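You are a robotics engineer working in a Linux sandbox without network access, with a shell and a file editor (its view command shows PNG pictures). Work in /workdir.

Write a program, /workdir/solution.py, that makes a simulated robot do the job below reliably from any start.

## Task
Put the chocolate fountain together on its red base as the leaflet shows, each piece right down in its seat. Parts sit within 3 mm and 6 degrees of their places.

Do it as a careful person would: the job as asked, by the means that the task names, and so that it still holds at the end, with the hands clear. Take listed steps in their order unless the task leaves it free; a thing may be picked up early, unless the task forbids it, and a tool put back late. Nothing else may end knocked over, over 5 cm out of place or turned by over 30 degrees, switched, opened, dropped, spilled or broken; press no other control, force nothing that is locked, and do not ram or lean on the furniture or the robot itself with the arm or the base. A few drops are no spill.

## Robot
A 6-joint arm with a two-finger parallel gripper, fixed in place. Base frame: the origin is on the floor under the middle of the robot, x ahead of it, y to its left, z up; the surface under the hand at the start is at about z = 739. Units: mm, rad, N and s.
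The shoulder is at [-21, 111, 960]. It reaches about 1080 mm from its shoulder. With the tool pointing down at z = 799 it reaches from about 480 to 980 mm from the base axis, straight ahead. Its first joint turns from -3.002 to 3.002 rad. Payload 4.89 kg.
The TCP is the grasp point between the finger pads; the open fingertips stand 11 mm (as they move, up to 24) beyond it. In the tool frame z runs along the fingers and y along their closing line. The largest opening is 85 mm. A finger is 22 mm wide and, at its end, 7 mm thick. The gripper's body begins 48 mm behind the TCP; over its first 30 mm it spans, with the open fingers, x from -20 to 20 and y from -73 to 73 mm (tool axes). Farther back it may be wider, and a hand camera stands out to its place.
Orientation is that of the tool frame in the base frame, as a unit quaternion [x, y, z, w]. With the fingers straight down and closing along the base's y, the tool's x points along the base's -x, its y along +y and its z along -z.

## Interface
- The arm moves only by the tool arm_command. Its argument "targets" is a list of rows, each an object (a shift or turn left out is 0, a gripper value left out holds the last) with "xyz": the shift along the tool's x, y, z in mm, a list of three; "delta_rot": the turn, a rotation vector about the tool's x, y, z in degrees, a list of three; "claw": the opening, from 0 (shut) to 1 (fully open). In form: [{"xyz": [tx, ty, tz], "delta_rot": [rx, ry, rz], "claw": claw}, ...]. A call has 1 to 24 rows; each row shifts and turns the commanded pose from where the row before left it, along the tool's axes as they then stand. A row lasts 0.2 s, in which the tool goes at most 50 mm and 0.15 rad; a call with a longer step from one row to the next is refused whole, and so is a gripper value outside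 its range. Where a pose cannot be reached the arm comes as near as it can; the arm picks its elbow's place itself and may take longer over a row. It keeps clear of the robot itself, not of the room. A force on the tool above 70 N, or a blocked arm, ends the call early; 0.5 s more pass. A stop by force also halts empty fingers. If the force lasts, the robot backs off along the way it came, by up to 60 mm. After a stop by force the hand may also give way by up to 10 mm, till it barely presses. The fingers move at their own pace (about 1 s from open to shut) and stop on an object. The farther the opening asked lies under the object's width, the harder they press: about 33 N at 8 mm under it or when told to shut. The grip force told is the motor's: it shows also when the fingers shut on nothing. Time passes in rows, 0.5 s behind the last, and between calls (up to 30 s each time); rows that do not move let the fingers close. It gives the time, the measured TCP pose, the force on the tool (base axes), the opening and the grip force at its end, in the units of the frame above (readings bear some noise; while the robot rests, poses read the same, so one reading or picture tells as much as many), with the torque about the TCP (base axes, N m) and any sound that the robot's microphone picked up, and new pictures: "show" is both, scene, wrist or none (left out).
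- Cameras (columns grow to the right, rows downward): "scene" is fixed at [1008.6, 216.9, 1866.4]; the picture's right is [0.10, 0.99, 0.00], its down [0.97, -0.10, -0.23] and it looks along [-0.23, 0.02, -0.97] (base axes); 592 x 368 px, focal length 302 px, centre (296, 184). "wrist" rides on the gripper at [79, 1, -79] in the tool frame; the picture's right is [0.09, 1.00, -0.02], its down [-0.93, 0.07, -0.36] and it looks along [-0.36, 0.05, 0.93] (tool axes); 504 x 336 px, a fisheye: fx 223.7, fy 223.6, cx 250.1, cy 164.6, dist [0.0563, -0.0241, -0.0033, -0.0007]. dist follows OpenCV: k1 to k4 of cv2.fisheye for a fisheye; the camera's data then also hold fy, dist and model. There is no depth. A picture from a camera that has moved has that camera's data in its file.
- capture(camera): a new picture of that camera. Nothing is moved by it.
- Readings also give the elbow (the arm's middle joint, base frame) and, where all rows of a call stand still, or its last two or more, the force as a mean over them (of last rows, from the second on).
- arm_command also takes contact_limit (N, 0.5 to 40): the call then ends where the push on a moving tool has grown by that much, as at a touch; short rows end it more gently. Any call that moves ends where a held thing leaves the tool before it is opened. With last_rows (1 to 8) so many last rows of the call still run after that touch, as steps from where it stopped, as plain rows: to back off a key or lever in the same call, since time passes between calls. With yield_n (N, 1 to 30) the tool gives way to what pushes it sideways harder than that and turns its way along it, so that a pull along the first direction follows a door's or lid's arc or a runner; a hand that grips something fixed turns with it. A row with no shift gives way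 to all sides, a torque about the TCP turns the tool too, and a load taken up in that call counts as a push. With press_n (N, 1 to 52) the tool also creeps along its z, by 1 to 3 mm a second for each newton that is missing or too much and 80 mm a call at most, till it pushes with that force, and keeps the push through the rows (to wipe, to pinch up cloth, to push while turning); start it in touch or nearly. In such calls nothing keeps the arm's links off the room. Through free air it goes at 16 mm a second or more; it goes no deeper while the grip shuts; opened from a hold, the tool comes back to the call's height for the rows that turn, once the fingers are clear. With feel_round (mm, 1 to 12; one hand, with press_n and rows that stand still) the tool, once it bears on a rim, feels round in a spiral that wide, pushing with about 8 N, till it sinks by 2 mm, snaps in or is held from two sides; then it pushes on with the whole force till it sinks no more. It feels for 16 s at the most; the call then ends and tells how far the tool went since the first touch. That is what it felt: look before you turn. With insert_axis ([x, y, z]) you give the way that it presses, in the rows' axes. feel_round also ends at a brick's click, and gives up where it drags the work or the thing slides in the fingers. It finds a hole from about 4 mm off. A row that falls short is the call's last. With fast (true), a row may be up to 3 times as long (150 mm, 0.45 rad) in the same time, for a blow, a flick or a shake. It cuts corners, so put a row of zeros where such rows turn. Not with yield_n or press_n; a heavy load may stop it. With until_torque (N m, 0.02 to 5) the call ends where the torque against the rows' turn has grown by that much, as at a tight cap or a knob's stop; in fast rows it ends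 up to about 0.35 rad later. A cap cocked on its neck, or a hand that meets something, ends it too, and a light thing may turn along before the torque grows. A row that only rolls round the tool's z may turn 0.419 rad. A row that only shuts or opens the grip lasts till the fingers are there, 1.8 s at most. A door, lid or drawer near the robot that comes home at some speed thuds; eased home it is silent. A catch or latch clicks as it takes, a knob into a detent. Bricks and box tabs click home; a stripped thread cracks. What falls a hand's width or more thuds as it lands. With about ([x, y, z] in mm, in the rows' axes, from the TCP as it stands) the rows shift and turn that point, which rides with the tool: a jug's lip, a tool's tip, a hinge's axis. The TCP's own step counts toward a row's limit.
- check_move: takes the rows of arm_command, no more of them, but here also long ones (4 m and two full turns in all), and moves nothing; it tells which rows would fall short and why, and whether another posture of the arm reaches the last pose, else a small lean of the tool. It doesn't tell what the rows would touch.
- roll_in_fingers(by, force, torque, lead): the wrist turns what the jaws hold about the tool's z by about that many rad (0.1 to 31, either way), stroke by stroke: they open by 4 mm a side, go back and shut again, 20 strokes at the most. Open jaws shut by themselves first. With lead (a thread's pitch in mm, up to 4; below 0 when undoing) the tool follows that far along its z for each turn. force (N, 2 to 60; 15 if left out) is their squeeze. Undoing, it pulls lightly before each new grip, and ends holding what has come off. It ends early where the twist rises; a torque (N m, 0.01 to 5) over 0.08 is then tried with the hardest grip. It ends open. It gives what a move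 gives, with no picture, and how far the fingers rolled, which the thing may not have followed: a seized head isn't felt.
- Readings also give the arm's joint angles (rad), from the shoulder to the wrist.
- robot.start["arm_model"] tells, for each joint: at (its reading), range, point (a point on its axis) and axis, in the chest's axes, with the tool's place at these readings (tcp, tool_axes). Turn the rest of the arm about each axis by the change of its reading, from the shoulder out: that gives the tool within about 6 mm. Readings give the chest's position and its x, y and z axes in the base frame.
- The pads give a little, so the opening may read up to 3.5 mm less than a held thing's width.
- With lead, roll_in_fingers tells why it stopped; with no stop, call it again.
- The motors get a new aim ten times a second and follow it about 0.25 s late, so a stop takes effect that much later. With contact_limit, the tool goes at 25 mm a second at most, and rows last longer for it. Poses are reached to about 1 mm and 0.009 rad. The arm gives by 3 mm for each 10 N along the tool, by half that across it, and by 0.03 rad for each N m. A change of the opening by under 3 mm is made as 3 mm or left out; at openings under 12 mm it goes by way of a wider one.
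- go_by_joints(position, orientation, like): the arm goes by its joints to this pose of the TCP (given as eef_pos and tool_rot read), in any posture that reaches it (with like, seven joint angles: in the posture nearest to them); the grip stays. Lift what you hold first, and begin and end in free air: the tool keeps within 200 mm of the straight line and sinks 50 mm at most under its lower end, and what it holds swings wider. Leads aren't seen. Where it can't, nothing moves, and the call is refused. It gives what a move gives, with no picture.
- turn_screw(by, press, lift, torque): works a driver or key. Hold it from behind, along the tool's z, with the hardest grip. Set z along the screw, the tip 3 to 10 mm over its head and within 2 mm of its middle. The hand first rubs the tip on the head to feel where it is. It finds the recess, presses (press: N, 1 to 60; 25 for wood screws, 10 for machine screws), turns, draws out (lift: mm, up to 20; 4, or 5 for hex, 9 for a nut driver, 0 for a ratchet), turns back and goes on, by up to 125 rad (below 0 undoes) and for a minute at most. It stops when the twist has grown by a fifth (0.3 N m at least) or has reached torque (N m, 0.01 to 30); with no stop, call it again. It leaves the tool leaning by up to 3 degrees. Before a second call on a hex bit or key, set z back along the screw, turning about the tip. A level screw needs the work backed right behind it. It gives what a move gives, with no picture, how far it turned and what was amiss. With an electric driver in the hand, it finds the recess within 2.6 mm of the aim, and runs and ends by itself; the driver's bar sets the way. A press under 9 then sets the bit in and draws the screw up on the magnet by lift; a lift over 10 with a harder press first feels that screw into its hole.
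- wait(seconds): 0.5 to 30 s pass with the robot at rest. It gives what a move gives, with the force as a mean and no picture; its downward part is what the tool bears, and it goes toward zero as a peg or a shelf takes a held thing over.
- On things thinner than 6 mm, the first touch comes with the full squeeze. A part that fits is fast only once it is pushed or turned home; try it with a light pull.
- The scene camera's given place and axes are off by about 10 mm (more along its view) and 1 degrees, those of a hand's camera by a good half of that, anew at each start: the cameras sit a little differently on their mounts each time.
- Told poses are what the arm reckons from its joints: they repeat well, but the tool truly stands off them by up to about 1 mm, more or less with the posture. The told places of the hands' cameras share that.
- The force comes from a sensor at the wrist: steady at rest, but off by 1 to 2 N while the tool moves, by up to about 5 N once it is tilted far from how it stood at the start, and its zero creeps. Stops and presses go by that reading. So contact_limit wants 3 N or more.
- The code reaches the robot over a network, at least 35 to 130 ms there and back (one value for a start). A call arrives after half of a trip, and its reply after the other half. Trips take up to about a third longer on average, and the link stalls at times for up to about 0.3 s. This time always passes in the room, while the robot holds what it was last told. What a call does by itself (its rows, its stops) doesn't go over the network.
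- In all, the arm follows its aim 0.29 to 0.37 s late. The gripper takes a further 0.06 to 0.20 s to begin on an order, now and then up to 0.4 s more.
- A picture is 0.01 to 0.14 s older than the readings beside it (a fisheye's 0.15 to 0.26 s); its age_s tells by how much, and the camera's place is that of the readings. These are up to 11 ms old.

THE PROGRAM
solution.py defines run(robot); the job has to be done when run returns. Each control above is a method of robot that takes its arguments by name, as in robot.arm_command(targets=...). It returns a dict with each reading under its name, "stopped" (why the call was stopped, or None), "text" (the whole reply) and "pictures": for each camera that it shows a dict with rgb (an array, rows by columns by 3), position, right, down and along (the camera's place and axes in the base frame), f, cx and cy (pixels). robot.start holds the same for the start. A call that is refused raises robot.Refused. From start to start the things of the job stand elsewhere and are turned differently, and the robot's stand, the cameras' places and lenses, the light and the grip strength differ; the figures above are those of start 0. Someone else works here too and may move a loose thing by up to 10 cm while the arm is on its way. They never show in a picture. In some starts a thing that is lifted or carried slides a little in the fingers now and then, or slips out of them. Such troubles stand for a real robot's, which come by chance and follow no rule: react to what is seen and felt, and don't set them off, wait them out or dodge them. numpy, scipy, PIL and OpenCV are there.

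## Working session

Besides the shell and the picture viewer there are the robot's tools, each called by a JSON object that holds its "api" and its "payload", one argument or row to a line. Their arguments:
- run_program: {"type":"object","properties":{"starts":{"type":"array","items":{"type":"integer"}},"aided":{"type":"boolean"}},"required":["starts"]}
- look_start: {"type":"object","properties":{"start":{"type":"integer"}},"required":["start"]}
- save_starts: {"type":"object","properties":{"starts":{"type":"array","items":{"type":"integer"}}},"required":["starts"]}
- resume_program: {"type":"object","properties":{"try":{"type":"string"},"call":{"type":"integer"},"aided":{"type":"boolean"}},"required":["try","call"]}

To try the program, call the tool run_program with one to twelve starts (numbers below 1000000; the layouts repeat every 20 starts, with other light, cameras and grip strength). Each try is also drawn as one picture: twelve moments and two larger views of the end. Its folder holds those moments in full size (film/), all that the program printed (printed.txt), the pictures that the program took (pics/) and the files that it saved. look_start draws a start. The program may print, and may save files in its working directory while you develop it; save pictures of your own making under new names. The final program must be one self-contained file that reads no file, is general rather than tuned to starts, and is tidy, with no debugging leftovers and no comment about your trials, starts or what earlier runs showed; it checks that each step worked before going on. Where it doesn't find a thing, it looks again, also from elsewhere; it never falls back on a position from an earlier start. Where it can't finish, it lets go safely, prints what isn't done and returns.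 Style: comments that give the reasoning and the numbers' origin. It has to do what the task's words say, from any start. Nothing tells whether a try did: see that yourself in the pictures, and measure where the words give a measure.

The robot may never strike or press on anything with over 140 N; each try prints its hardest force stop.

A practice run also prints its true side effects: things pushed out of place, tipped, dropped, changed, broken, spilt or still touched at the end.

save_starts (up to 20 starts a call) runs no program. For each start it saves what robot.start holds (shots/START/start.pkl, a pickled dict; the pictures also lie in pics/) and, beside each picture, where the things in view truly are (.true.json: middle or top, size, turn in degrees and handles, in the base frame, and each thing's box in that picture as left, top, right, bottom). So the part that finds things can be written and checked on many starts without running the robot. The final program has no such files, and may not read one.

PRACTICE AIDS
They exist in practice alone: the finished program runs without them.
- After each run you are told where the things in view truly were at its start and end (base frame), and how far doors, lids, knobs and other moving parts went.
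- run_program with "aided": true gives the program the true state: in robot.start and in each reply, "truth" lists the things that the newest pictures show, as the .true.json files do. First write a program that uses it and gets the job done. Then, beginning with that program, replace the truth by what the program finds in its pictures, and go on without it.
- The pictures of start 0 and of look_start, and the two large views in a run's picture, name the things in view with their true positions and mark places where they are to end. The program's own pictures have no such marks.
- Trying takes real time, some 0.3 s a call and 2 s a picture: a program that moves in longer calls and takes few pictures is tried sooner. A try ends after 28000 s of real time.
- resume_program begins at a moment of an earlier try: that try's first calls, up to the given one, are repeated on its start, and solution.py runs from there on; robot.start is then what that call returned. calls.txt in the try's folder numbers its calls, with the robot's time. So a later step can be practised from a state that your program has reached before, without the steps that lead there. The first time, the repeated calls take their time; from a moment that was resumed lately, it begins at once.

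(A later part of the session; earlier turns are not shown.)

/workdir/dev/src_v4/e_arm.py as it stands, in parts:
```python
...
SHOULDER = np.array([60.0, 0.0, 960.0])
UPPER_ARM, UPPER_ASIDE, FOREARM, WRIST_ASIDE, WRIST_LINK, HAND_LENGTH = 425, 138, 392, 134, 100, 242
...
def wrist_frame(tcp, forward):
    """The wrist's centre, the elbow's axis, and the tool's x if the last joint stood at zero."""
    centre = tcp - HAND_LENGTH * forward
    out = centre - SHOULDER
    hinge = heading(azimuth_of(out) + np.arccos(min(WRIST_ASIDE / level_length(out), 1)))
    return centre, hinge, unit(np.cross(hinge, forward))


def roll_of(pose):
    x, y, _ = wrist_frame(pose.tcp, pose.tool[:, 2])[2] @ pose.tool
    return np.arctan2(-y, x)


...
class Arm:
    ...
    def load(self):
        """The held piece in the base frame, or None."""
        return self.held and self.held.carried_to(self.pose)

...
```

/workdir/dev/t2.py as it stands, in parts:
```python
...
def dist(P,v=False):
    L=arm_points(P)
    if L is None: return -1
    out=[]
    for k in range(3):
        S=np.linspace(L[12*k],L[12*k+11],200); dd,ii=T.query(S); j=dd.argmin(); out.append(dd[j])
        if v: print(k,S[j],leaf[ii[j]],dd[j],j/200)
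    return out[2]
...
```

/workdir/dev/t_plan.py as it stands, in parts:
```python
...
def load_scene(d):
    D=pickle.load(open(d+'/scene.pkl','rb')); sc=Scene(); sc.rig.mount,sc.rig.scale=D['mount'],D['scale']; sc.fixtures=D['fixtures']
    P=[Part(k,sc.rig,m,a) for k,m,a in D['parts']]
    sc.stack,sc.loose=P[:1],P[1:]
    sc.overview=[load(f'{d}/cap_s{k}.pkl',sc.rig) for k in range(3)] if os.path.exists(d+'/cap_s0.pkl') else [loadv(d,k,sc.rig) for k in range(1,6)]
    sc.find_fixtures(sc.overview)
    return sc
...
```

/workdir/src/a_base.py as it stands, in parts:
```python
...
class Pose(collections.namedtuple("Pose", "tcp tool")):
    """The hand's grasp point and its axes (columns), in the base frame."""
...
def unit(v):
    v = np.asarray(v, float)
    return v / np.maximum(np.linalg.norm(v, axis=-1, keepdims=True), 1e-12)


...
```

```bash
cd /workdir && cat > dev/t_slab.py <<'E'
import sys; args=sys.argv[1:]; sys.argv=['']
exec(open('dev/t_plan.py').read())
def slabs(p,L):
    forward=p.tool[:,2]; centre,hinge,back=wrist_frame(p.tcp,forward); wrist=centre+WRIST_LINK*back; end=wrist-WRIST_ASIDE*hinge
    span,along=np.linalg.norm(end-SHOULDER),unit(end-SHOULDER); bend=np.arccos((UPPER_ARM**2+span**2-FOREARM**2)/(2*UPPER_ARM*span))
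    elbow=SHOULDER+UPPER_ARM*(np.cos(bend)*along+np.sin(bend)*np.cross(along,hinge))
    y=(L-elbow)@hinge; Q=L-y[:,None]*hinge; out=f'span {span:.0f} hf {hinge@forward:.2f} roll {roll_of(p):.2f} elbow z {elbow[2]:.0f}'
    for name,a,b,lo,hi in (('upper',elbow,SHOULDER,60,210),('fore',elbow,end,-60,70)):
        t=np.clip((Q-a)@unit(b-a),0,400); dist=np.linalg.norm(Q-a-t[:,None]*unit(b-a),axis=1)+1e3*((y<lo)|(y>hi)); i=dist.argmin()
        out+=f' | {name} d {dist[i]:.0f} t {t[i]:.0f} y {y[i]:.0f}'
    return out
for d,ns in (('runs/023_start83',range(166,179)),('runs/022_start77',range(79,84)),('runs/020_start57',range(79,95)),('runs/022_start71',range(25,29)),('runs/022_start80',(99,100))):
    sc=load_scene(d)
    for n in ns:
        D=pickle.load(open(f'{d}/v{n:03d}.pkl','rb')); print(d[-2:],n,slabs(Pose(D['tcp'],D['tool']),sc.leaflet))
E
python3 dev/t_slab.py | awk '{ if ($15<110 || $23<110) print }'
```

```text
83 166 span 802 hf -0.66 roll -0.93 elbow z 1091 | upper d 82 t 23 y 69 | fore d 84 t 9 y 69
83 167 span 777 hf -0.70 roll -0.95 elbow z 1113 | upper d 101 t 35 y 60 | fore d 102 t 32 y 60
83 168 span 779 hf -0.71 roll -0.93 elbow z 1097 | upper d 86 t 31 y 60 | fore d 87 t 26 y 70
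83 169 span 779 hf -0.71 roll -0.93 elbow z 1097 | upper d 86 t 29 y 70 | fore d 87 t 26 y 70
83 170 span 806 hf -0.69 roll -0.89 elbow z 1079 | upper d 71 t 20 y 64 | fore d 73 t 3 y 64
83 171 span 796 hf -0.60 roll -0.63 elbow z 1105 | upper d 105 t 2 y 65 | fore d 95 t 44 y 65
83 172 span 787 hf -0.60 roll -0.63 elbow z 1090 | upper d 89 t 0 y 64 | fore d 76 t 47 y 64
83 173 span 791 hf -0.60 roll -0.63 elbow z 1106 | upper d 106 t 3 y 64 | fore d 94 t 49 y 64
77 79 span 781 hf 0.13 roll -0.10 elbow z 1090 | upper d 105 t 0 y 103 | fore d 187 t 204 y 69
77 80 span 781 hf 0.11 roll -0.11 elbow z 1067 | upper d 83 t 0 y 101 | fore d 149 t 194 y 69
77 81 span 782 hf 0.10 roll -0.11 elbow z 1054 | upper d 72 t 0 y 100 | fore d 126 t 183 y 69
77 82 span 782 hf 0.10 roll -0.11 elbow z 1052 | upper d 70 t 0 y 100 | fore d 125 t 182 y 69
77 83 span 781 hf 0.10 roll -0.11 elbow z 1091 | upper d 107 t 0 y 100 | fore d 175 t 191 y 69
71 25 span 762 hf 0.31 roll -0.37 elbow z 1123 | upper d 134 t 0 y 67 | fore d 97 t 92 y 67
71 26 span 768 hf 0.25 roll -0.39 elbow z 1100 | upper d 110 t 0 y 60 | fore d 76 t 81 y 70
71 27 span 766 hf 0.25 roll -0.39 elbow z 1089 | upper d 98 t 0 y 60 | fore d 64 t 76 y 70
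71 28 span 766 hf 0.25 roll -0.39 elbow z 1089 | upper d 98 t 0 y 60 | fore d 64 t 76 y 70
80 99 span 763 hf -0.59 roll 0.92 elbow z 1087 | upper d 84 t 26 y 97 | fore d 156 t 134 y 69
80 100 span 764 hf -0.59 roll 0.93 elbow z 1087 | upper d 83 t 26 y 96 | fore d 156 t 133 y 69
```

```bash
cd /workdir && grep -A14 "\[78\] pick" runs/022_start77/log.txt | cut -c1-200; grep -A12 "pick <medium" runs/020_start57/log.txt | head -14 | cut -c1-200; python3 - <<'E'
import pickle,numpy as np
np.set_printoptions(suppress=True,precision=1)
for d in ('runs/022_start77','runs/023_start83'):
    s=pickle.load(open(d+'/start.pkl','rb')); print(s['arm_model'], s['elbow'], s['eef_pos'])
E
```

```text
[78] pick <medium tier foot [865.8 660.2 750.9] tilt 7.7@30> <tcp [856.6 651.3 798.6] lean 42 az 39> gap 3.47
[79]   seen <medium tier foot [865.5 660.2 751.6] tilt 7.5@36> 0.74
[80]   seen <medium tier foot [865.2 660.1 751.9] tilt 7.5@36> 0.80
[81]   seen <medium tier foot [865.  659.9 752.1] tilt 7.6@36> 0.73
[82]   held 0.75 d [-2.67  0.89 -1.39] rot [ 0.13 -0.91 -0.15] <medium tier foot [865.1 661.2 752.6] tilt 6.8@38> w 37.10 F [0.77, 0.63, 1.09]
[83]   held 0.70 d [ 0.14 -0.29 -0.19] rot [ 0.01  0.09 -0.01] <medium tier foot [865.7 660.7 825. ] tilt 6.9@38> w 37.10 F [0.61, 1.4, -0.45]
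[83] put down <tcp [746.4 438.2 802.3] lean 49 az 60> <medium tier foot [755.6 454.4 757.2] tilt 0.0@24>
[84]   held 0.71 d [-0.12  0.04 -0.22] rot [-0.04  0.1   0.05] <medium tier foot [755.8 454.4 825.7] tilt 0.4@-167> w 37.10 F [0.93, 1.62, 0.58]
[84]   stopped: row 16: the force on the tool changed b <tcp [745.4 438.6 802.4] lean 50 az 60> short [  1.02  -0.39 -10.09] F [1.2, 1.5, 1.3]
[86]   released <medium tier foot [754.9 455.  757.6] tilt 0.4@-137> -> 0.72 <medium tier foot [755.  455.1 757.4] tilt 0.5@-123>
[87] pick <medium tier foot [755.  455.1 757.4] tilt 0.5@-123> <tcp [751.2 447.6 804.8] lean 42 az 63> gap 29.51
[88]   seen <medium tier foot [755.1 455.1 757.4] tilt 0.3@-127> 0.71
[89]   seen <medium tier foot [755.1 455.1 757.4] tilt 0.3@-123> 0.75
[90]   seen <medium tier foot [755.1 455.1 757.4] tilt 0.4@-121> 0.64
[91]   held 0.63 d [ 0.14 -0.07 -0.04] rot [-0.01 -0.05  0.01] <medium tier foot [755.1 454.9 757.5] tilt 0.5@-119> w 36.70 F [1.38, 1.1, 1.53]
[101] pick <medium tier foot [862.6 661.7 750.4] tilt 7.4@38> <tcp [852.8 653.4 798. ] lean 43 az 39> gap 4.88
[102]   seen <medium tier foot [863.1 661.  751.3] tilt 7.7@37> 0.74
[103]   seen <medium tier foot [863.  660.7 751.7] tilt 7.9@37> 0.83
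[104]   seen <medium tier foot [863.1 660.8 751.6] tilt 7.6@37> 0.75
[105]   held 0.74 d [-1.76  0.65 -1.87] rot [ 0.3  -0.26 -0.35] <medium tier foot [863.6 661.4 751.7] tilt 7.4@40> w 37.20 F [-1.67, -0.25, 0.7]
[106]   held 0.69 d [ 0.01 -0.24  0.15] rot [ 0.06  0.05 -0.07] <medium tier foot [862.2 661.8 823.5] tilt 7.5@41> w 37.20 F [-1.54, -0.22, -0.31]
[106] put down <tcp [ 738.  -114.9  802.3] lean 50 az 30> <medium tier foot [ 753.6 -104.7  757. ] tilt 0.0@131>
[107]   held 0.69 d [-0.04  0.14 -0.16] rot [-0.02  0.03  0.03] <medium tier foot [ 752.4 -104.5  827.6] tilt 0.0@-74> w 37.20 F [-1.74, -0.56, 0.31]
[107]   stopped: row 16: the force on the tool changed b <tcp [ 737.6 -114.3  802.9] lean 50 az 30> short [  0.37  -0.56 -10.59] F [-0.9, -0.1, 1.7]
[109]   released <medium tier foot [ 753.3 -104.   757.8] tilt 0.3@-152> -> 0.77 <medium tier foot [ 753.3 -104.2  757.7] tilt 0.3@-123>
[110] pick <medium tier foot [ 753.3 -104.2  757.7] tilt 0.3@-123> <tcp [ 746.7 -109.2  805.1] lean 42 az 36> gap 45.71
[111]   seen <medium tier foot [ 753.5 -104.1  757.7] tilt 0.3@-126> 0.77
[112]   seen <medium tier foot [ 753.4 -104.1  757.6] tilt 0.2@-120> 0.77
[113]   seen <medium tier foot [ 753.4 -104.   757.6] tilt 0.2@-103> 0.72
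{'at': [0.20525, -0.22183, 0.0, 1.93958, 1.71985, 1.57202, 0.20455], 'range': [[-2.96706, 2.96706], [-1.65806, 1.95477], [0.0, 0.0], [0.03491, 2.86234], [-1.15192, 4.76475], [-2.96706, 2.96706], [-3.05433, 3.05433]], 'point': [[60.0, 0.0, 0.0], [31.9, 135.1, 0.0], [31.9, 135.1, 0.0], [-33.0, -12.2, 414.6], [346.6, 66.8, 357.2], [320.7, 191.2, 357.2], [418.9, 211.5, 257.4]], 'axis': [[0.0, 0.0, 1.0], [-0.2039, 0.979, 0.0], [0.0, 0.0, 0.0], [-0.2039, 0.979, 0.0], [0.2039, -0.979, 0.0], [-0.979, -0.2039, -0.0021], [0.0023, -0.0008, -1.0]], 'slides': [False, False, False, False, False, False, False], 'tcp': [419.2, 211.4, 115.4], 'tool_axes': [[-1.0, -0.0007, -0.0023], [-0.0007, 1.0, -0.0008], [0.0023, -0.0008, -1.0]]} [-32.7, -12.0, 1375.1] [419.0, 211.4, 1075.4]
{'at': [-0.4297, 0.15551, 0.0, 1.65475, 1.81043, 1.57254, -0.42987], 'range': [[-2.96706, 2.96706], [-1.65806, 1.95477], [0.0, 0.0], [0.03491, 2.86234], [-1.15192, 4.76475], [-2.96706, 2.96706], [-3.05433, 3.05433]], 'point': [[60.0, 0.0, 0.0], [117.5, 125.5, 0.0], [117.5, 125.5, 0.0], [122.7, -21.0, 419.9], [468.9, -179.7, 326.9], [521.8, -64.2, 326.9], [612.7, -106.0, 226.9]], 'axis': [[0.0, 0.0, 1.0], [0.4165, 0.9091, 0.0], [0.0, 0.0, 0.0], [0.4165, 0.9091, 0.0], [-0.4165, -0.9091, 0.0], [-0.9091, 0.4165, -0.0002], [-0.0006, -0.0017, -1.0]], 'slides': [False, False, False, False, False, False, False], 'tcp': [612.6, -106.3, 84.9], 'tool_axes': [[-1.0, -0.0003, 0.0006], [-0.0003, 1.0, -0.0017], [-0.0006, -0.0017, -1.0]]} [122.9, -21.1, 1380.0] [612.7, -106.5, 1045.1]
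```

```bash
cd /workdir && ls && wc -l src/*.py && cat src/a_base.py src/b_shapes.py
```

```text
__pycache__
dev
pics
runs
shots
solution.py
src
start0
   71 src/a_base.py
  200 src/b_shapes.py
  274 src/c_vision.py
  237 src/d_scene.py
  205 src/e_arm.py
  214 src/f_plan.py
  390 src/g_job.py
 1591 total
import collections
import functools
import itertools

import cv2
import numpy as np
from scipy import ndimage
from scipy.spatial import cKDTree
from scipy.spatial.transform import Rotation

UP = np.array([0.0, 0.0, 1.0])
TABLE_Z = 739.0  # as the task gives it; only a first guess, the cameras find the true heights
rad = np.radians


class Trouble(Exception):
    """A step did not go as planned."""


class Pose(collections.namedtuple("Pose", "tcp tool")):
    """The hand's grasp point and its axes (columns), in the base frame."""

    def shifted(self, by):
        return Pose(self.tcp + by, self.tool)


def first(pair):
    return pair[0]


def unit(v):
    v = np.asarray(v, float)
    return v / np.maximum(np.linalg.norm(v, axis=-1, keepdims=True), 1e-12)


def turn(rotvec):
    return Rotation.from_rotvec(rotvec).as_matrix()


def heading(azimuth):
    return np.array([np.cos(azimuth), np.sin(azimuth), 0.0])


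def azimuth_of(v):
    return np.arctan2(v[1], v[0])


def level_length(v):
    return np.hypot(v[..., 0], v[..., 1])


def angle_between(a, b):
    return np.arctan2(np.linalg.norm(np.cross(a, b)), a @ b)


def swing(a, b):
    """The shortest turn that takes direction a to direction b."""
    return turn(unit(np.cross(a, b)) * angle_between(a, b))


def leaning(azimuth, lean):
    """Tool axes that point down and by lean towards azimuth, the camera trailing underneath."""
    return turn(UP * azimuth) @ turn((0, np.pi - lean, 0))


def grid_points(centre, reach, step, z):
    """A level grid round centre; reach is one length, or one for x and one for y."""
    x, y = (middle + np.arange(-half, half + 0.1, step) for middle, half in zip(centre, np.resize(reach, 2)))
    return np.stack(np.meshgrid(x, y, [z], indexing="ij"), -1)[:, :, 0]


# ------------------------------------------------------------------------------ the pieces

class Shape:
    """A solid of revolution.

    The profile (radius, height) runs anticlockwise round the section; SHARP marks the
    corners that show as circles in a picture.  tilts are the angles (degrees) at which its
    axis can come to rest, and flight is a helix (radius, lowest and highest point, turns).
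    """

    def __init__(self, colour, tilts, profile, flight=None):
        self.colour, self.tilts, self.flight = colour, tilts, flight
        self.corners = np.array([p[:2] for p in profile], float)
        self.sides = list(zip(self.corners, np.roll(self.corners, -1, axis=0)))
        self.radius, self.height = self.corners.max(axis=0)
        self.sharp = [SHARP in p[2:] for p in profile]
        skin = [self.curve(r, z, z, 1, 8.0)[0] for a, b in self.sides
                for r, z in np.linspace(a, b, int(np.linalg.norm(b - a) / 8) + 1, endpoint=False)]
        self.skin = np.vstack(skin + ([self.curve(*flight, 8.0)[0]] if flight else []))

    @staticmethod
    def curve(r, z0, z1, turns, spacing):
        sweep = 2 * np.pi * turns
        t = np.linspace(0, 1, int(np.clip(abs(sweep) * r / spacing, 8, 120)), endpoint=False)
        cos, sin = np.cos(sweep * t), np.sin(sweep * t)
        return (np.column_stack([r * cos, r * sin, z0 + (z1 - z0) * t]),
                unit(np.column_stack([-r * sweep * sin, r * sweep * cos, z1 - z0 + 0 * t])))

    def outline(self, eye, spacing):
        """Points and tangents of the sharp edges, and of the silhouette as seen from eye."""
        lines = [self.curve(*self.flight, spacing)] if self.flight else []
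        for i, ((r0, z0), (r1, z1)) in enumerate(self.sides):
            # A rounded corner shows where just one of its two faces is turned to the eye.
            ring, tangents = self.curve(r0, z0, z0, 1, spacing)
            outward = ring[:, :2] @ eye[:2] / max(r0, 1e-6) - r0
            before, after = (outward * dz > (eye[2] - z0) * dr
                             for dr, dz in ((r0, z0) - self.corners[i - 1], (r1 - r0, z1 - z0)))
            shown = (self.sharp[i] | (before != after)) & (r0 > 0)
            lines.append((ring[shown], tangents[shown]))
            if z1 - z0 < 1.5:
                continue
            # A sight line grazes a cone where the cone's normal is square to it.
            cosine = (r0 + (eye[2] - z0) * (r1 - r0) / (z1 - z0)) / max(np.hypot(*eye[:2]), 1e-6)
            if abs(cosine) > 0.98:
                continue
            n = int(np.hypot(r1 - r0, z1 - z0) / spacing) + 1
            for side in (-1, 1):
                out = heading(np.arctan2(eye[1], eye[0]) + side * np.arccos(cosine))
                along = out * (r1 - r0) + UP * (z1 - z0)
                lines.append((out * r0 + UP * z0 + np.outer(np.arange(n) + 0.5, along / n),
                              np.tile(unit(along), (n, 1))))
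        return map(np.vstack, zip(*lines))

    def hides(self, eye, points):
        """Which of the points lie behind this solid."""
        way, far = unit(eye - points), np.linalg.norm(eye - points, axis=1)[:, None]
        r0, z0 = self.corners.T
        dr, dz = (np.roll(self.corners, -1, axis=0) - self.corners).T
        dz = np.where(np.abs(dz) < 0.01, 0.01, dz)  # a flat ring is a very blunt cone
        # At distance t along a sight line each cone's radius is r + k t; the line meets the
        # cone where its own distance from the axis equals that.
        r, k = r0 + (points[:, 2:] - z0) * dr / dz, way[:, 2:] * dr / dz
        a = (way[:, :2] ** 2).sum(1)[:, None] - k * k
        b = (way[:, :2] * points[:, :2]).sum(1)[:, None] - r * k
        c = (points[:, :2] ** 2).sum(1)[:, None] - r * r
        hidden = np.zeros(len(points), bool)
        with np.errstate(invalid="ignore", divide="ignore"):
            root = np.sqrt(b * b - a * c)
            for t in ((root - b) / a, (-root - b) / a):
                share = (points[:, 2:] + t * way[:, 2:] - z0) / dz
                hidden |= ((t > 0.7) & (t < far) & (share >= 0) & (share <= 1)).any(1)
        return hidden

    def depth(self, rise):
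        """How far the lowest point lies under the middle, if the axis' z is rise."""
        r, z = self.corners.T
        return np.max(r * np.sqrt(max(1 - rise ** 2, 0)) - (z - self.height / 2) * rise)


def tier_profile(rim):
    dome = [(18.2 + (rim - 18.2) * share, z) for share, z in ((0.94, 5), (0.77, 11.5), (0.45, 17))]
    return [(10.2, 8, SHARP), (rim, 0, SHARP), *dome, (18.2, 19.9, SHARP), (18.2, 35.6, SHARP),
            (15.3, 35.6), (14.4, 34.5, SHARP), (14.4, 25.6), (10.2, 25.6, SHARP)]


# The sections were measured from calibrated close-ups of one set.  Other sets differ from it
# by one common factor, which is fitted together with the camera's mount.  The small tilts are
# those of a piece that stands on the mat's edge.
SHARP, SPIGOT = "sharp", 9.0
SHAPES = {
    "base": Shape("red", (0,), [
        (0, 0), (69.8, 0.5, SHARP), (74.8, 5), (68, 48), (64.8, 53.5), (62.2, 56, SHARP),
        (12.9, 55.8, SHARP), (12.6, 65.4, SHARP), (3.6, 65.4), (3.6, 79), (2.6, 80.4, SHARP), (0, 80.4)]),
    "basin": Shape("grey", (0, 5), [
        (14.7, 0, SHARP), (66, 0), (70.7, 3.1, SHARP), (89.7, 37.6, SHARP), (84.8, 37.1, SHARP),
        (69.5, 5.5, SHARP), (19.1, 2.6, SHARP), (19.1, 26.1, SHARP), (15.3, 26.1), (14.4, 25, SHARP)]),
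    "auger": Shape("grey", (0, 90), [
        (0, 0), (9, 0, SHARP), (9, 16.8, SHARP), (4.5, 16.8), (4.5, 164.3, SHARP), (0, 164.3)],
        flight=(9, 19, 157, 7.02)),
    "column piece": Shape("brown", (0, 10, 90, 180), [
        (10.2, 0, SHARP), (13.6, 0.2, SHARP), (13.8, 8.8), (18.0, 8.8, SHARP), (18.1, 40.9, SHARP),
        (15.3, 40.9), (14.4, 39.9, SHARP), (14.4, 31.2, SHARP), (10.2, 31.2, SHARP)]),
    "large tier": Shape("grey", (0, 10), tier_profile(60.3)),
    "medium tier": Shape("grey", (0, 10, 131), tier_profile(48.7)),
    "small tier": Shape("grey", (0, 10, 118), tier_profile(36.8)),
    "crown": Shape("brown", (0, 10, 67, 180), [
        (10.2, 0, SHARP), (13.6, 0.1, SHARP), (13.7, 8.6), (17.9, 8.6, SHARP), (17.9, 19.9, SHARP),
        (25.2, 28.5, SHARP), (23.3, 29.5, SHARP), (16, 21.1), (10.2, 21.1, SHARP)]),
}

# The leaflet's steps, after the base as step 0: the piece, the step whose piece it goes into,
# and the height of its foot on that piece's profile when it is right down.
STEPS = [
    ("base", None, None),
    ("basin", 0, 56.3),
    ("auger", 1, 9.2),
    ("column piece", 1, 17.3),
    ("large tier", 3, 24.0),
    ("column piece", 4, 26.8),
    ("medium tier", 5, 24.0),
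    ("column piece", 6, 26.8),
    ("small tier", 7, 24.0),
    ("crown", 8, 27.0),
]


class Rig:
    """What is calibrated once in a run: the error of the hand camera's told pose (a turn and
    a shift in its own axes) and the size of this set of pieces."""

    def __init__(self):
        self.reset()

    def reset(self):
        self.mount, self.scale = np.zeros(6), 1.0


class Part:
    """A piece at a pose: its middle, and its axes with z from foot to top."""

    def __init__(self, kind, rig, middle, axes=np.eye(3)):
        self.kind, self.shape, self.rig = kind, SHAPES[kind], rig
        self.middle, self.axes = np.array(middle, float), axes
        self.views = []  # the pictures that have shown it at this pose

    def posed(self, middle, axes):
        return Part(self.kind, self.rig, middle, axes)

    def in_hand(self, pose):
        """The same part, given in the tool frame of a hand at pose."""
        return self.posed((self.middle - pose.tcp) @ pose.tool, pose.tool.T @ self.axes)

    def carried_to(self, pose):
        """The reverse of in_hand."""
        return self.posed(pose.tcp + pose.tool @ self.middle, pose.tool @ self.axes)

    def flipped(self):
        """The part end for end: turned about its middle, and about that of its length without the spigot."""
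        return [self.posed(self.middle + self.axis * shift, self.axes * (1, -1, -1)) for shift in (0, SPIGOT)]

    @property
    def axis(self):
        return self.axes[:, 2]

    @property
    def tilt(self):
        return angle_between(self.axis, UP)

    def to_world(self, points):
        return self.middle + self.rig.scale * (points - UP * self.shape.height / 2) @ self.axes.T

    def to_own(self, points):
        return (points - self.middle) @ self.axes / self.rig.scale + UP * self.shape.height / 2

    def at(self, height):
        """The point of the axis at this height of the profile."""
        return self.to_world(UP * height)

    def skin(self):
        return self.to_world(self.shape.skin)


def overlap(a, b):
    """Whether two parts claim the same matter; ones that merely touch share a sixth of it at most."""
    small, large = sorted((a.skin(), b.skin()), key=len)
    return np.mean(cKDTree(large).query(small)[0] < 6) > 0.3


def seat_on(stack):
    """The next piece, as it is to sit on this stack."""
    kind, carrier, height = STEPS[len(stack)]
    rig = stack[0].rig
    return Part(kind, rig, stack[carrier].at(height) + UP * rig.scale * SHAPES[kind].height / 2)


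def headroom(stack):
    """How far above its seat the next piece's foot passes the top of all that stands."""
    return max(part.at(part.shape.height)[2] for part in stack) - seat_on(stack).at(0)[2]
```

```bash
cd /workdir && cat src/c_vision.py
```

```text
# ---------------------------------------------------------------------------------- seeing

# The support (see below) that a new find needs, that a known piece needs to count as unmoved,
# and under which even a half-hidden piece is surely gone.
FOUND, STILL_THERE, GONE = 0.45, 0.35, 0.15


def finger_reach(opening):
    """How far the fingertips stand beyond the TCP: they swing forward as they close."""
    return np.interp(opening, (0, 36, 60, 85), (24, 23, 19.5, 11))


def chroma(rgb):
    """Log ratios of red and of blue to green, which shadows leave alone, and the brightness."""
    smooth = cv2.GaussianBlur(rgb.astype(np.float32), (0, 0), 0.8)
    red, green, blue = np.moveaxis(np.log(smooth + 8), -1, 0)  # + 8 calms the noise in the dark
    return np.dstack([red - green, blue - green, smooth.mean(-1)])


def lookup(image, pixels):
    x, y = np.moveaxis(np.rint(pixels).astype(int), -1, 0)
    return image[np.clip(y, 0, image.shape[0] - 1), np.clip(x, 0, image.shape[1] - 1)]


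class View:
    """A picture of the hand camera, with the hand's state and the parts that may hide others."""

    def __init__(self, picture, pose, opening, rig, parts=()):
        self.data, self.pose, self.opening, self.rig, self.parts = picture, pose, opening, rig, parts
        self.rgb = picture["rgb"].astype(np.float32)
        u, _, v = np.linalg.svd(np.column_stack([picture[k] for k in ("right", "down", "along")]))
        self.told_axes = u @ v
        # Edge directions as doubled angles: an outline that lies on edges scores 1, one on
        # plain or cluttered ground 0.  Slopes under 5 grey levels a pixel count as grain, in
        # the shade those under 2.
        smooth = cv2.GaussianBlur(self.rgb, (0, 0), 0.8)
        (dy, dx), grain = np.gradient(smooth, axis=(0, 1)), np.clip(1 + smooth.mean(-1) / 20, 2, 5)
        self.edges = ((dx + 1j * dy) ** 2).sum(-1) / ((dx * dx + dy * dy).sum(-1) + grain ** 2)

    @property
    def eye(self):
        return self.data["position"] + self.told_axes @ self.rig.mount[3:]

    @property
    def axes(self):
        return self.told_axes @ turn(self.rig.mount[:3])

    def project(self, points):
        d = self.data
        v = (points - self.eye) @ self.axes
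        r = np.maximum(np.hypot(v[..., 0], v[..., 1]), 1e-9)
        t = np.minimum(np.arctan2(r, v[..., 2]), 1.4)  # beyond this the lens formula folds back
        k = t * np.polyval([*d["dist"][::-1], 1], t * t) / r
        return np.stack([d["cx"] + d["f"] * k * v[..., 0], d["cy"] + d["fy"] * k * v[..., 1]], -1)

    def is_lit(self, x, y):
        """Which pixels lie well inside the picture and the fisheye's circle."""
        height, width = self.rgb.shape[:2]
        return ((x > 4) & (x < width - 5) & (y > 4) & (y < height - 5)
                & (np.hypot(x - self.data["cx"], y - self.data["cy"]) < 0.47 * width))

    def shows(self, points):
        """Which points lie in the picture and not behind a finger."""
        seen = self.is_lit(*np.moveaxis(self.project(points), -1, 0))
        eye, way = (self.eye - self.pose.tcp) @ self.pose.tool, (points - self.eye) @ self.pose.tool
        half, tip = self.opening / 2, finger_reach(self.opening)
        pad = ((-13, half - 1.5, tip - 42), (13, half + 15, tip + 2))
        links = ((-22, min(half - 6, 14), -80), (22, 75, tip - 35))
        for box, side in itertools.product((pad, links), (-1, 1)):
            t = (np.multiply(box, (1, side, 1)) - eye) / (way[..., None, :] + 1e-12)
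            enter, leave = t.min(-2).max(-1), t.max(-2).min(-1)
            seen &= ~((enter < leave) & (enter < 1) & (leave > 0))
        return seen

    def outline(self, part):
        """The part's visible edge points 2.5 px apart, their pixels and their normals."""
        eye = part.to_own(self.eye)
        spacing = 2.5 * np.linalg.norm(self.eye - part.middle) / self.data["f"]
        own, tangents = part.shape.outline(eye, spacing)
        points = part.to_world(own)
        keep = ~part.shape.hides(eye, own) & self.shows(points)
        sight = unit(part.middle - self.eye)
        for other in self.parts:
            reach = sum(np.hypot(p.shape.radius, p.shape.height / 2) for p in (part, other))
            itself = other.kind == part.kind and np.linalg.norm(other.middle - part.middle) < 30
            if not itself and np.linalg.norm(np.cross(other.middle - self.eye, sight)) < reach:
                keep &= ~other.shape.hides(other.to_own(self.eye), other.to_own(points))
        points = points[keep]
        pixels = self.project(points)
        along = unit(self.project(points + 0.1 * tangents[keep] @ part.axes.T) - pixels)
        normals = along[:, ::-1] * (1, -1)
        # Edges under 2 px apart blur into one, and the outer one has the more contrast.
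        outward = normals * np.sign(((pixels - self.project(part.middle)) * normals).sum(1))[:, None]
        pairs = cKDTree(pixels).query_pairs(2.2, output_type="ndarray")
        i, j = np.vstack([pairs, pairs[:, ::-1]]).T
        inner = i[((pixels[j] - pixels[i]) * outward[i]).sum(1) > 0.1]
        return [np.delete(values, inner, axis=0) for values in (points, pixels, normals)]

    def agreement(self, pixels, normals):
        """How well the picture's edges run along an outline, point by point (-1 to 1)."""
        return (lookup(self.edges, pixels) * (normals @ (1, -1j)) ** 2).real

    def best_shift(self, pixels, normals, reach):
        """The shift within reach (px) that lays a whole outline best on the edges."""
        shifts = grid_points((0, 0), reach, 1, 0)[..., :2].reshape(-1, 2)
        return shifts[self.agreement(pixels + shifts[:, None], normals).sum(1).argmax()]

    def edge_offsets(self, pixels, normals, reach):
        """How far along each normal the best colour edge lies, and how clear it is (0 to 1)."""
        steps = np.arange(-reach - 1.5, reach + 1.6, 0.5)
        line = pixels[:, None] + steps[:, None] * normals[:, None]
        aside = (normals[:, ::-1] * (1, -1))[:, None]
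        colours = sum(cv2.remap(self.rgb, (line + k * aside).astype(np.float32), None, cv2.INTER_LINEAR,
                                borderMode=cv2.BORDER_REPLICATE) for k in (-1, 0, 1)) / 3
        colours = ndimage.gaussian_filter1d(colours, 1.0, axis=1, mode="nearest")
        slope = np.linalg.norm(colours[:, 2:] - colours[:, :-2], axis=2)
        before, here, after = slope[:, :-2], slope[:, 1:-1], slope[:, 2:]
        peak = (here > before) & (here >= after)
        at = steps[2:-2] + 0.25 * (after - before) / np.maximum(2 * here - before - after, 1e-6)
        clear = peak * here ** 2 / (here ** 2 + 8.0 ** 2)
        best = np.arange(len(line)), np.argmax(clear * np.exp(-(steps[2:-2] / reach) ** 2), axis=1)
        return np.where(peak, at, 0)[best], clear[best]

    def colours(self):
        """Masks of the colours that matter, for pictures from well above the table.

        Light and colour cast vary, so colours are judged against the black gripper, which is
        the darkest thing in the picture's lower half, and against the table's wood.  The masks
        are loose: they only propose places for the edges to confirm.
        """
        y, x = np.indices(self.rgb.shape[:2])
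        lower = cv2.blur(self.rgb, (5, 5))[self.is_lit(x, y) & (y > self.data["cy"])]
        black = lower[lower.sum(1) <= np.percentile(lower.sum(1), 20)].mean(0) + 1
        tint = chroma(self.rgb * black.mean() / black)
        red, blue, light = np.moveaxis(tint, -1, 0)
        ground = grid_points(self.eye[:2], 400, 10, TABLE_Z).reshape(-1, 3)
        ground = lookup(tint, self.project(ground[self.shows(ground) & (level_length(ground) > 450)]))
        warm = ground[(ground[:, 0] - ground[:, 1] > 0.12) & (ground[:, 0] < 0.45)]
        wood = np.median(warm, axis=0) if len(warm) > 20 else (0.15, -0.3, 170)
        # In red against green the mat reads about -0.4, grey 0, brown 0.2 and the base 0.8.
        teal = red < -0.16
        bare = (np.hypot(red - wood[0], (blue - wood[1]) / 1.5) < 0.1) & (light > 0.65 * wood[2])
        grey = ~teal & ~bare & (red < 0.16) & (blue > -0.22) & (light > 0.2 * wood[2])
        # The auger is under 25 px wide, and has more blue in it than wood, mat or steel.
        ridge = ndimage.white_tophat(cv2.blur(self.rgb[..., 2], (3, 3)), 25) > 0.15 * wood[2]
        return {"teal": teal, "grey": grey, "white": grey & ridge & (light > 0.7 * wood[2]),
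                "red": (red > 0.45) & (light > 0.25 * wood[2]),
                "brown": (light < 0.5 * wood[2]) & (red > -0.08) & (red - blue > 0.6 * light / wood[2] - 0.17)}

    def has(self, colour, points):
        return lookup(self.colours[colour], self.project(points))


def colour_share(views, colour, points, screens=()):
    """For each point, the share of the views showing it in which it has that colour; screens
    are parts that may hide it."""
    hits, looks = 0, 0
    for view in views:
        seen = view.shows(points)
        for part in screens:
            near = seen & (level_length(points - part.middle) < 3 * part.shape.radius)
            seen[near] = ~part.shape.hides(part.to_own(view.eye), part.to_own(points[near]))
        hits, looks = hits + (seen & view.has(colour, points)), looks + seen
    return hits / np.maximum(looks, 2)  # one view alone says nothing of depth


def support(part, views):
    """How well the pictures bear out a pose: near 0 for a wrong one, 0.5 and up for a right one."""
    votes = np.concatenate([view.agreement(*view.outline(part)[1:]) for view in views])
    # A handful of points proves nothing, hence the 10.  The auger's flight hides part of
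    # the outline that its section predicts.
    return votes.sum() / (len(votes) + 10) * (1.1 if part.shape.flight else 1)


def fit(parts, views, reaches=(4, 3, 2, 2, 1.5, 1.5), slack=5.0, sway=0.2, roam=0, calibrate=False):
    """Moves the parts, and with calibrate the rig too, till their outlines lie on the edges.

    This is Gauss-Newton with edges sought within reaches (px) of each outline, which as a whole
    may be off by roam (px); slack (mm) and sway (rad) say how far the given poses are trusted.
    """
    rig = views[0].rig
    # The task gives the mount's error as some 0.6 degrees and 6 mm; sizes vary by some percent.
    spread = np.r_[np.repeat((0.015, 6, 0.05), (3, 3, 1)) * (1 if calibrate else 1e-6),
                   np.tile(np.r_[slack * np.ones(3), sway, sway, 0.5], len(parts))]
    moved = np.r_[rig.mount, rig.scale - 1.02, np.zeros(6 * len(parts))] * calibrate
    for reach in reaches:
        matrix, pull = np.diag(spread ** -2.0), -moved / spread ** 2
        for view, (i, part) in itertools.product(views, enumerate(parts)):
            points, pixels, normals = view.outline(part)
            if len(points) < 8:
                continue
            shift = view.best_shift(pixels, normals, roam)
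            offsets, clear = view.edge_offsets(pixels + shift, normals, reach)
            weights = 2 * clear / (1 + (3 * offsets / reach) ** 2)  # a clear edge is good to 0.7 px
            slope = np.column_stack([((view.project(points + 0.01 * d) - pixels) * normals).sum(1) / 0.01
                                     for d in np.eye(3)])
            arms = points - part.middle
            jacobian = np.column_stack([np.cross(slope, points - view.eye) @ view.axes, -slope @ view.told_axes,
                                        (slope * arms).sum(1) / rig.scale, slope, np.cross(arms, slope) @ part.axes])
            index = np.r_[:7, 7 + 6 * i:13 + 6 * i]
            matrix[np.ix_(index, index)] += jacobian.T @ (jacobian * weights[:, None])
            pull[index] += jacobian.T @ (weights * (offsets + normals @ shift))
        step = spread * np.linalg.solve(matrix * np.outer(spread, spread), pull * spread)
        moved += step
        if calibrate:
            rig.mount, rig.scale = rig.mount + step[:6], rig.scale + step[6]
        for part, change in zip(parts, step[7:].reshape(-1, 6)):
            part.middle, part.axes = part.middle + change[:3], part.axes @ turn(change[3:])


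def slide(part, views, across, up):
    """The best shift of a part within across and up (mm), as (support, shifted part)."""
    pixel = min(np.linalg.norm(view.eye - part.middle) / view.data["f"] for view in views)
    xy, z = (np.linspace(-r, r, 2 * int(r / pixel / 1.3) + 1) * (r > 1.3 * pixel) for r in (across, up))
    shifts = np.stack(np.meshgrid(xy, xy, z), -1).reshape(-1, 3)
    votes, count = -1e-3 * np.linalg.norm(shifts, axis=1), 10  # of shifts that look alike, the least
    for view in views:
        _, pixels, normals = view.outline(part)
        thin = len(pixels) // 150 + 1
        # Over a short way the outline only shifts in the picture, and many shifts look alike.
        moves = np.rint(view.project(part.middle + shifts) - view.project(part.middle)) @ (1, 1j)
        moves, which = np.unique(moves, return_inverse=True)
        moved = pixels[::thin] + np.column_stack([moves.real, moves.imag])[:, None]
        votes += thin * view.agreement(moved, normals[::thin]).sum(1)[which]
        count += len(pixels)
    return votes.max() / count, part.posed(part.middle + shifts[votes.argmax()], part.axes)


def best_pose(guesses, views, across, up, keep=3):
    """Slides each guess to its best place, fits the most promising, and gives (support, part)."""
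    slid = sorted((slide(guess, views, across, up) for guess in guesses), key=first)[-keep:]
    found = []
    for _, part in slid + [slide(guesses[0], views, 0, 0)]:
        fit([part], views)
        found.append((support(part, views), part))
    return max(found, key=first)


def is_hidden(part, views):
    """Whether the pictures show too little of the part's place to judge by."""
    return sum(len(view.outline(part)[0]) for view in views) < 25


def is_there(part, views, least=STILL_THERE):
    """False if the pictures show that the part is gone."""
    if is_hidden(part, views): return True  #DBG
    score, now = best_pose([part], views, 5, 0)  #DBG
    if score < 0.5: log("   there?", part, score, len(views), now.middle - part.middle)  #DBG
    return is_hidden(part, views) or best_pose([part], views, 5, 0)[0] > least


def track(part, view):
    """Refines a resting part's pose with one more picture; False if that contradicts the others."""
    views = nearest(part.views + [view], part.middle, 7) or [view]
    _, now = best_pose([part], views, 4, 4)
    log("  seen", now, support(now, [view]))  #DBG
    if not is_hidden(now, [view]) and support(now, [view]) < STILL_THERE:
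        return False
    part.middle, part.axes, part.views = now.middle, now.axes, views
    return True


def tipped(tilts):
    """Axes tipped by each of the tilts (degrees), in directions close enough for fit to bridge."""
    return [turn(heading(a) * rad(tilt)) for tilt in tilts
            for a in rad(np.arange(0, 360, 360 if tilt % 180 == 0 else 60 if tilt < 20 else 22.5))]


def nearest(views, point, count):
    return sorted((view for view in views if view.shows(point)),
                  key=lambda view: np.linalg.norm(view.eye - point))[:count]
```

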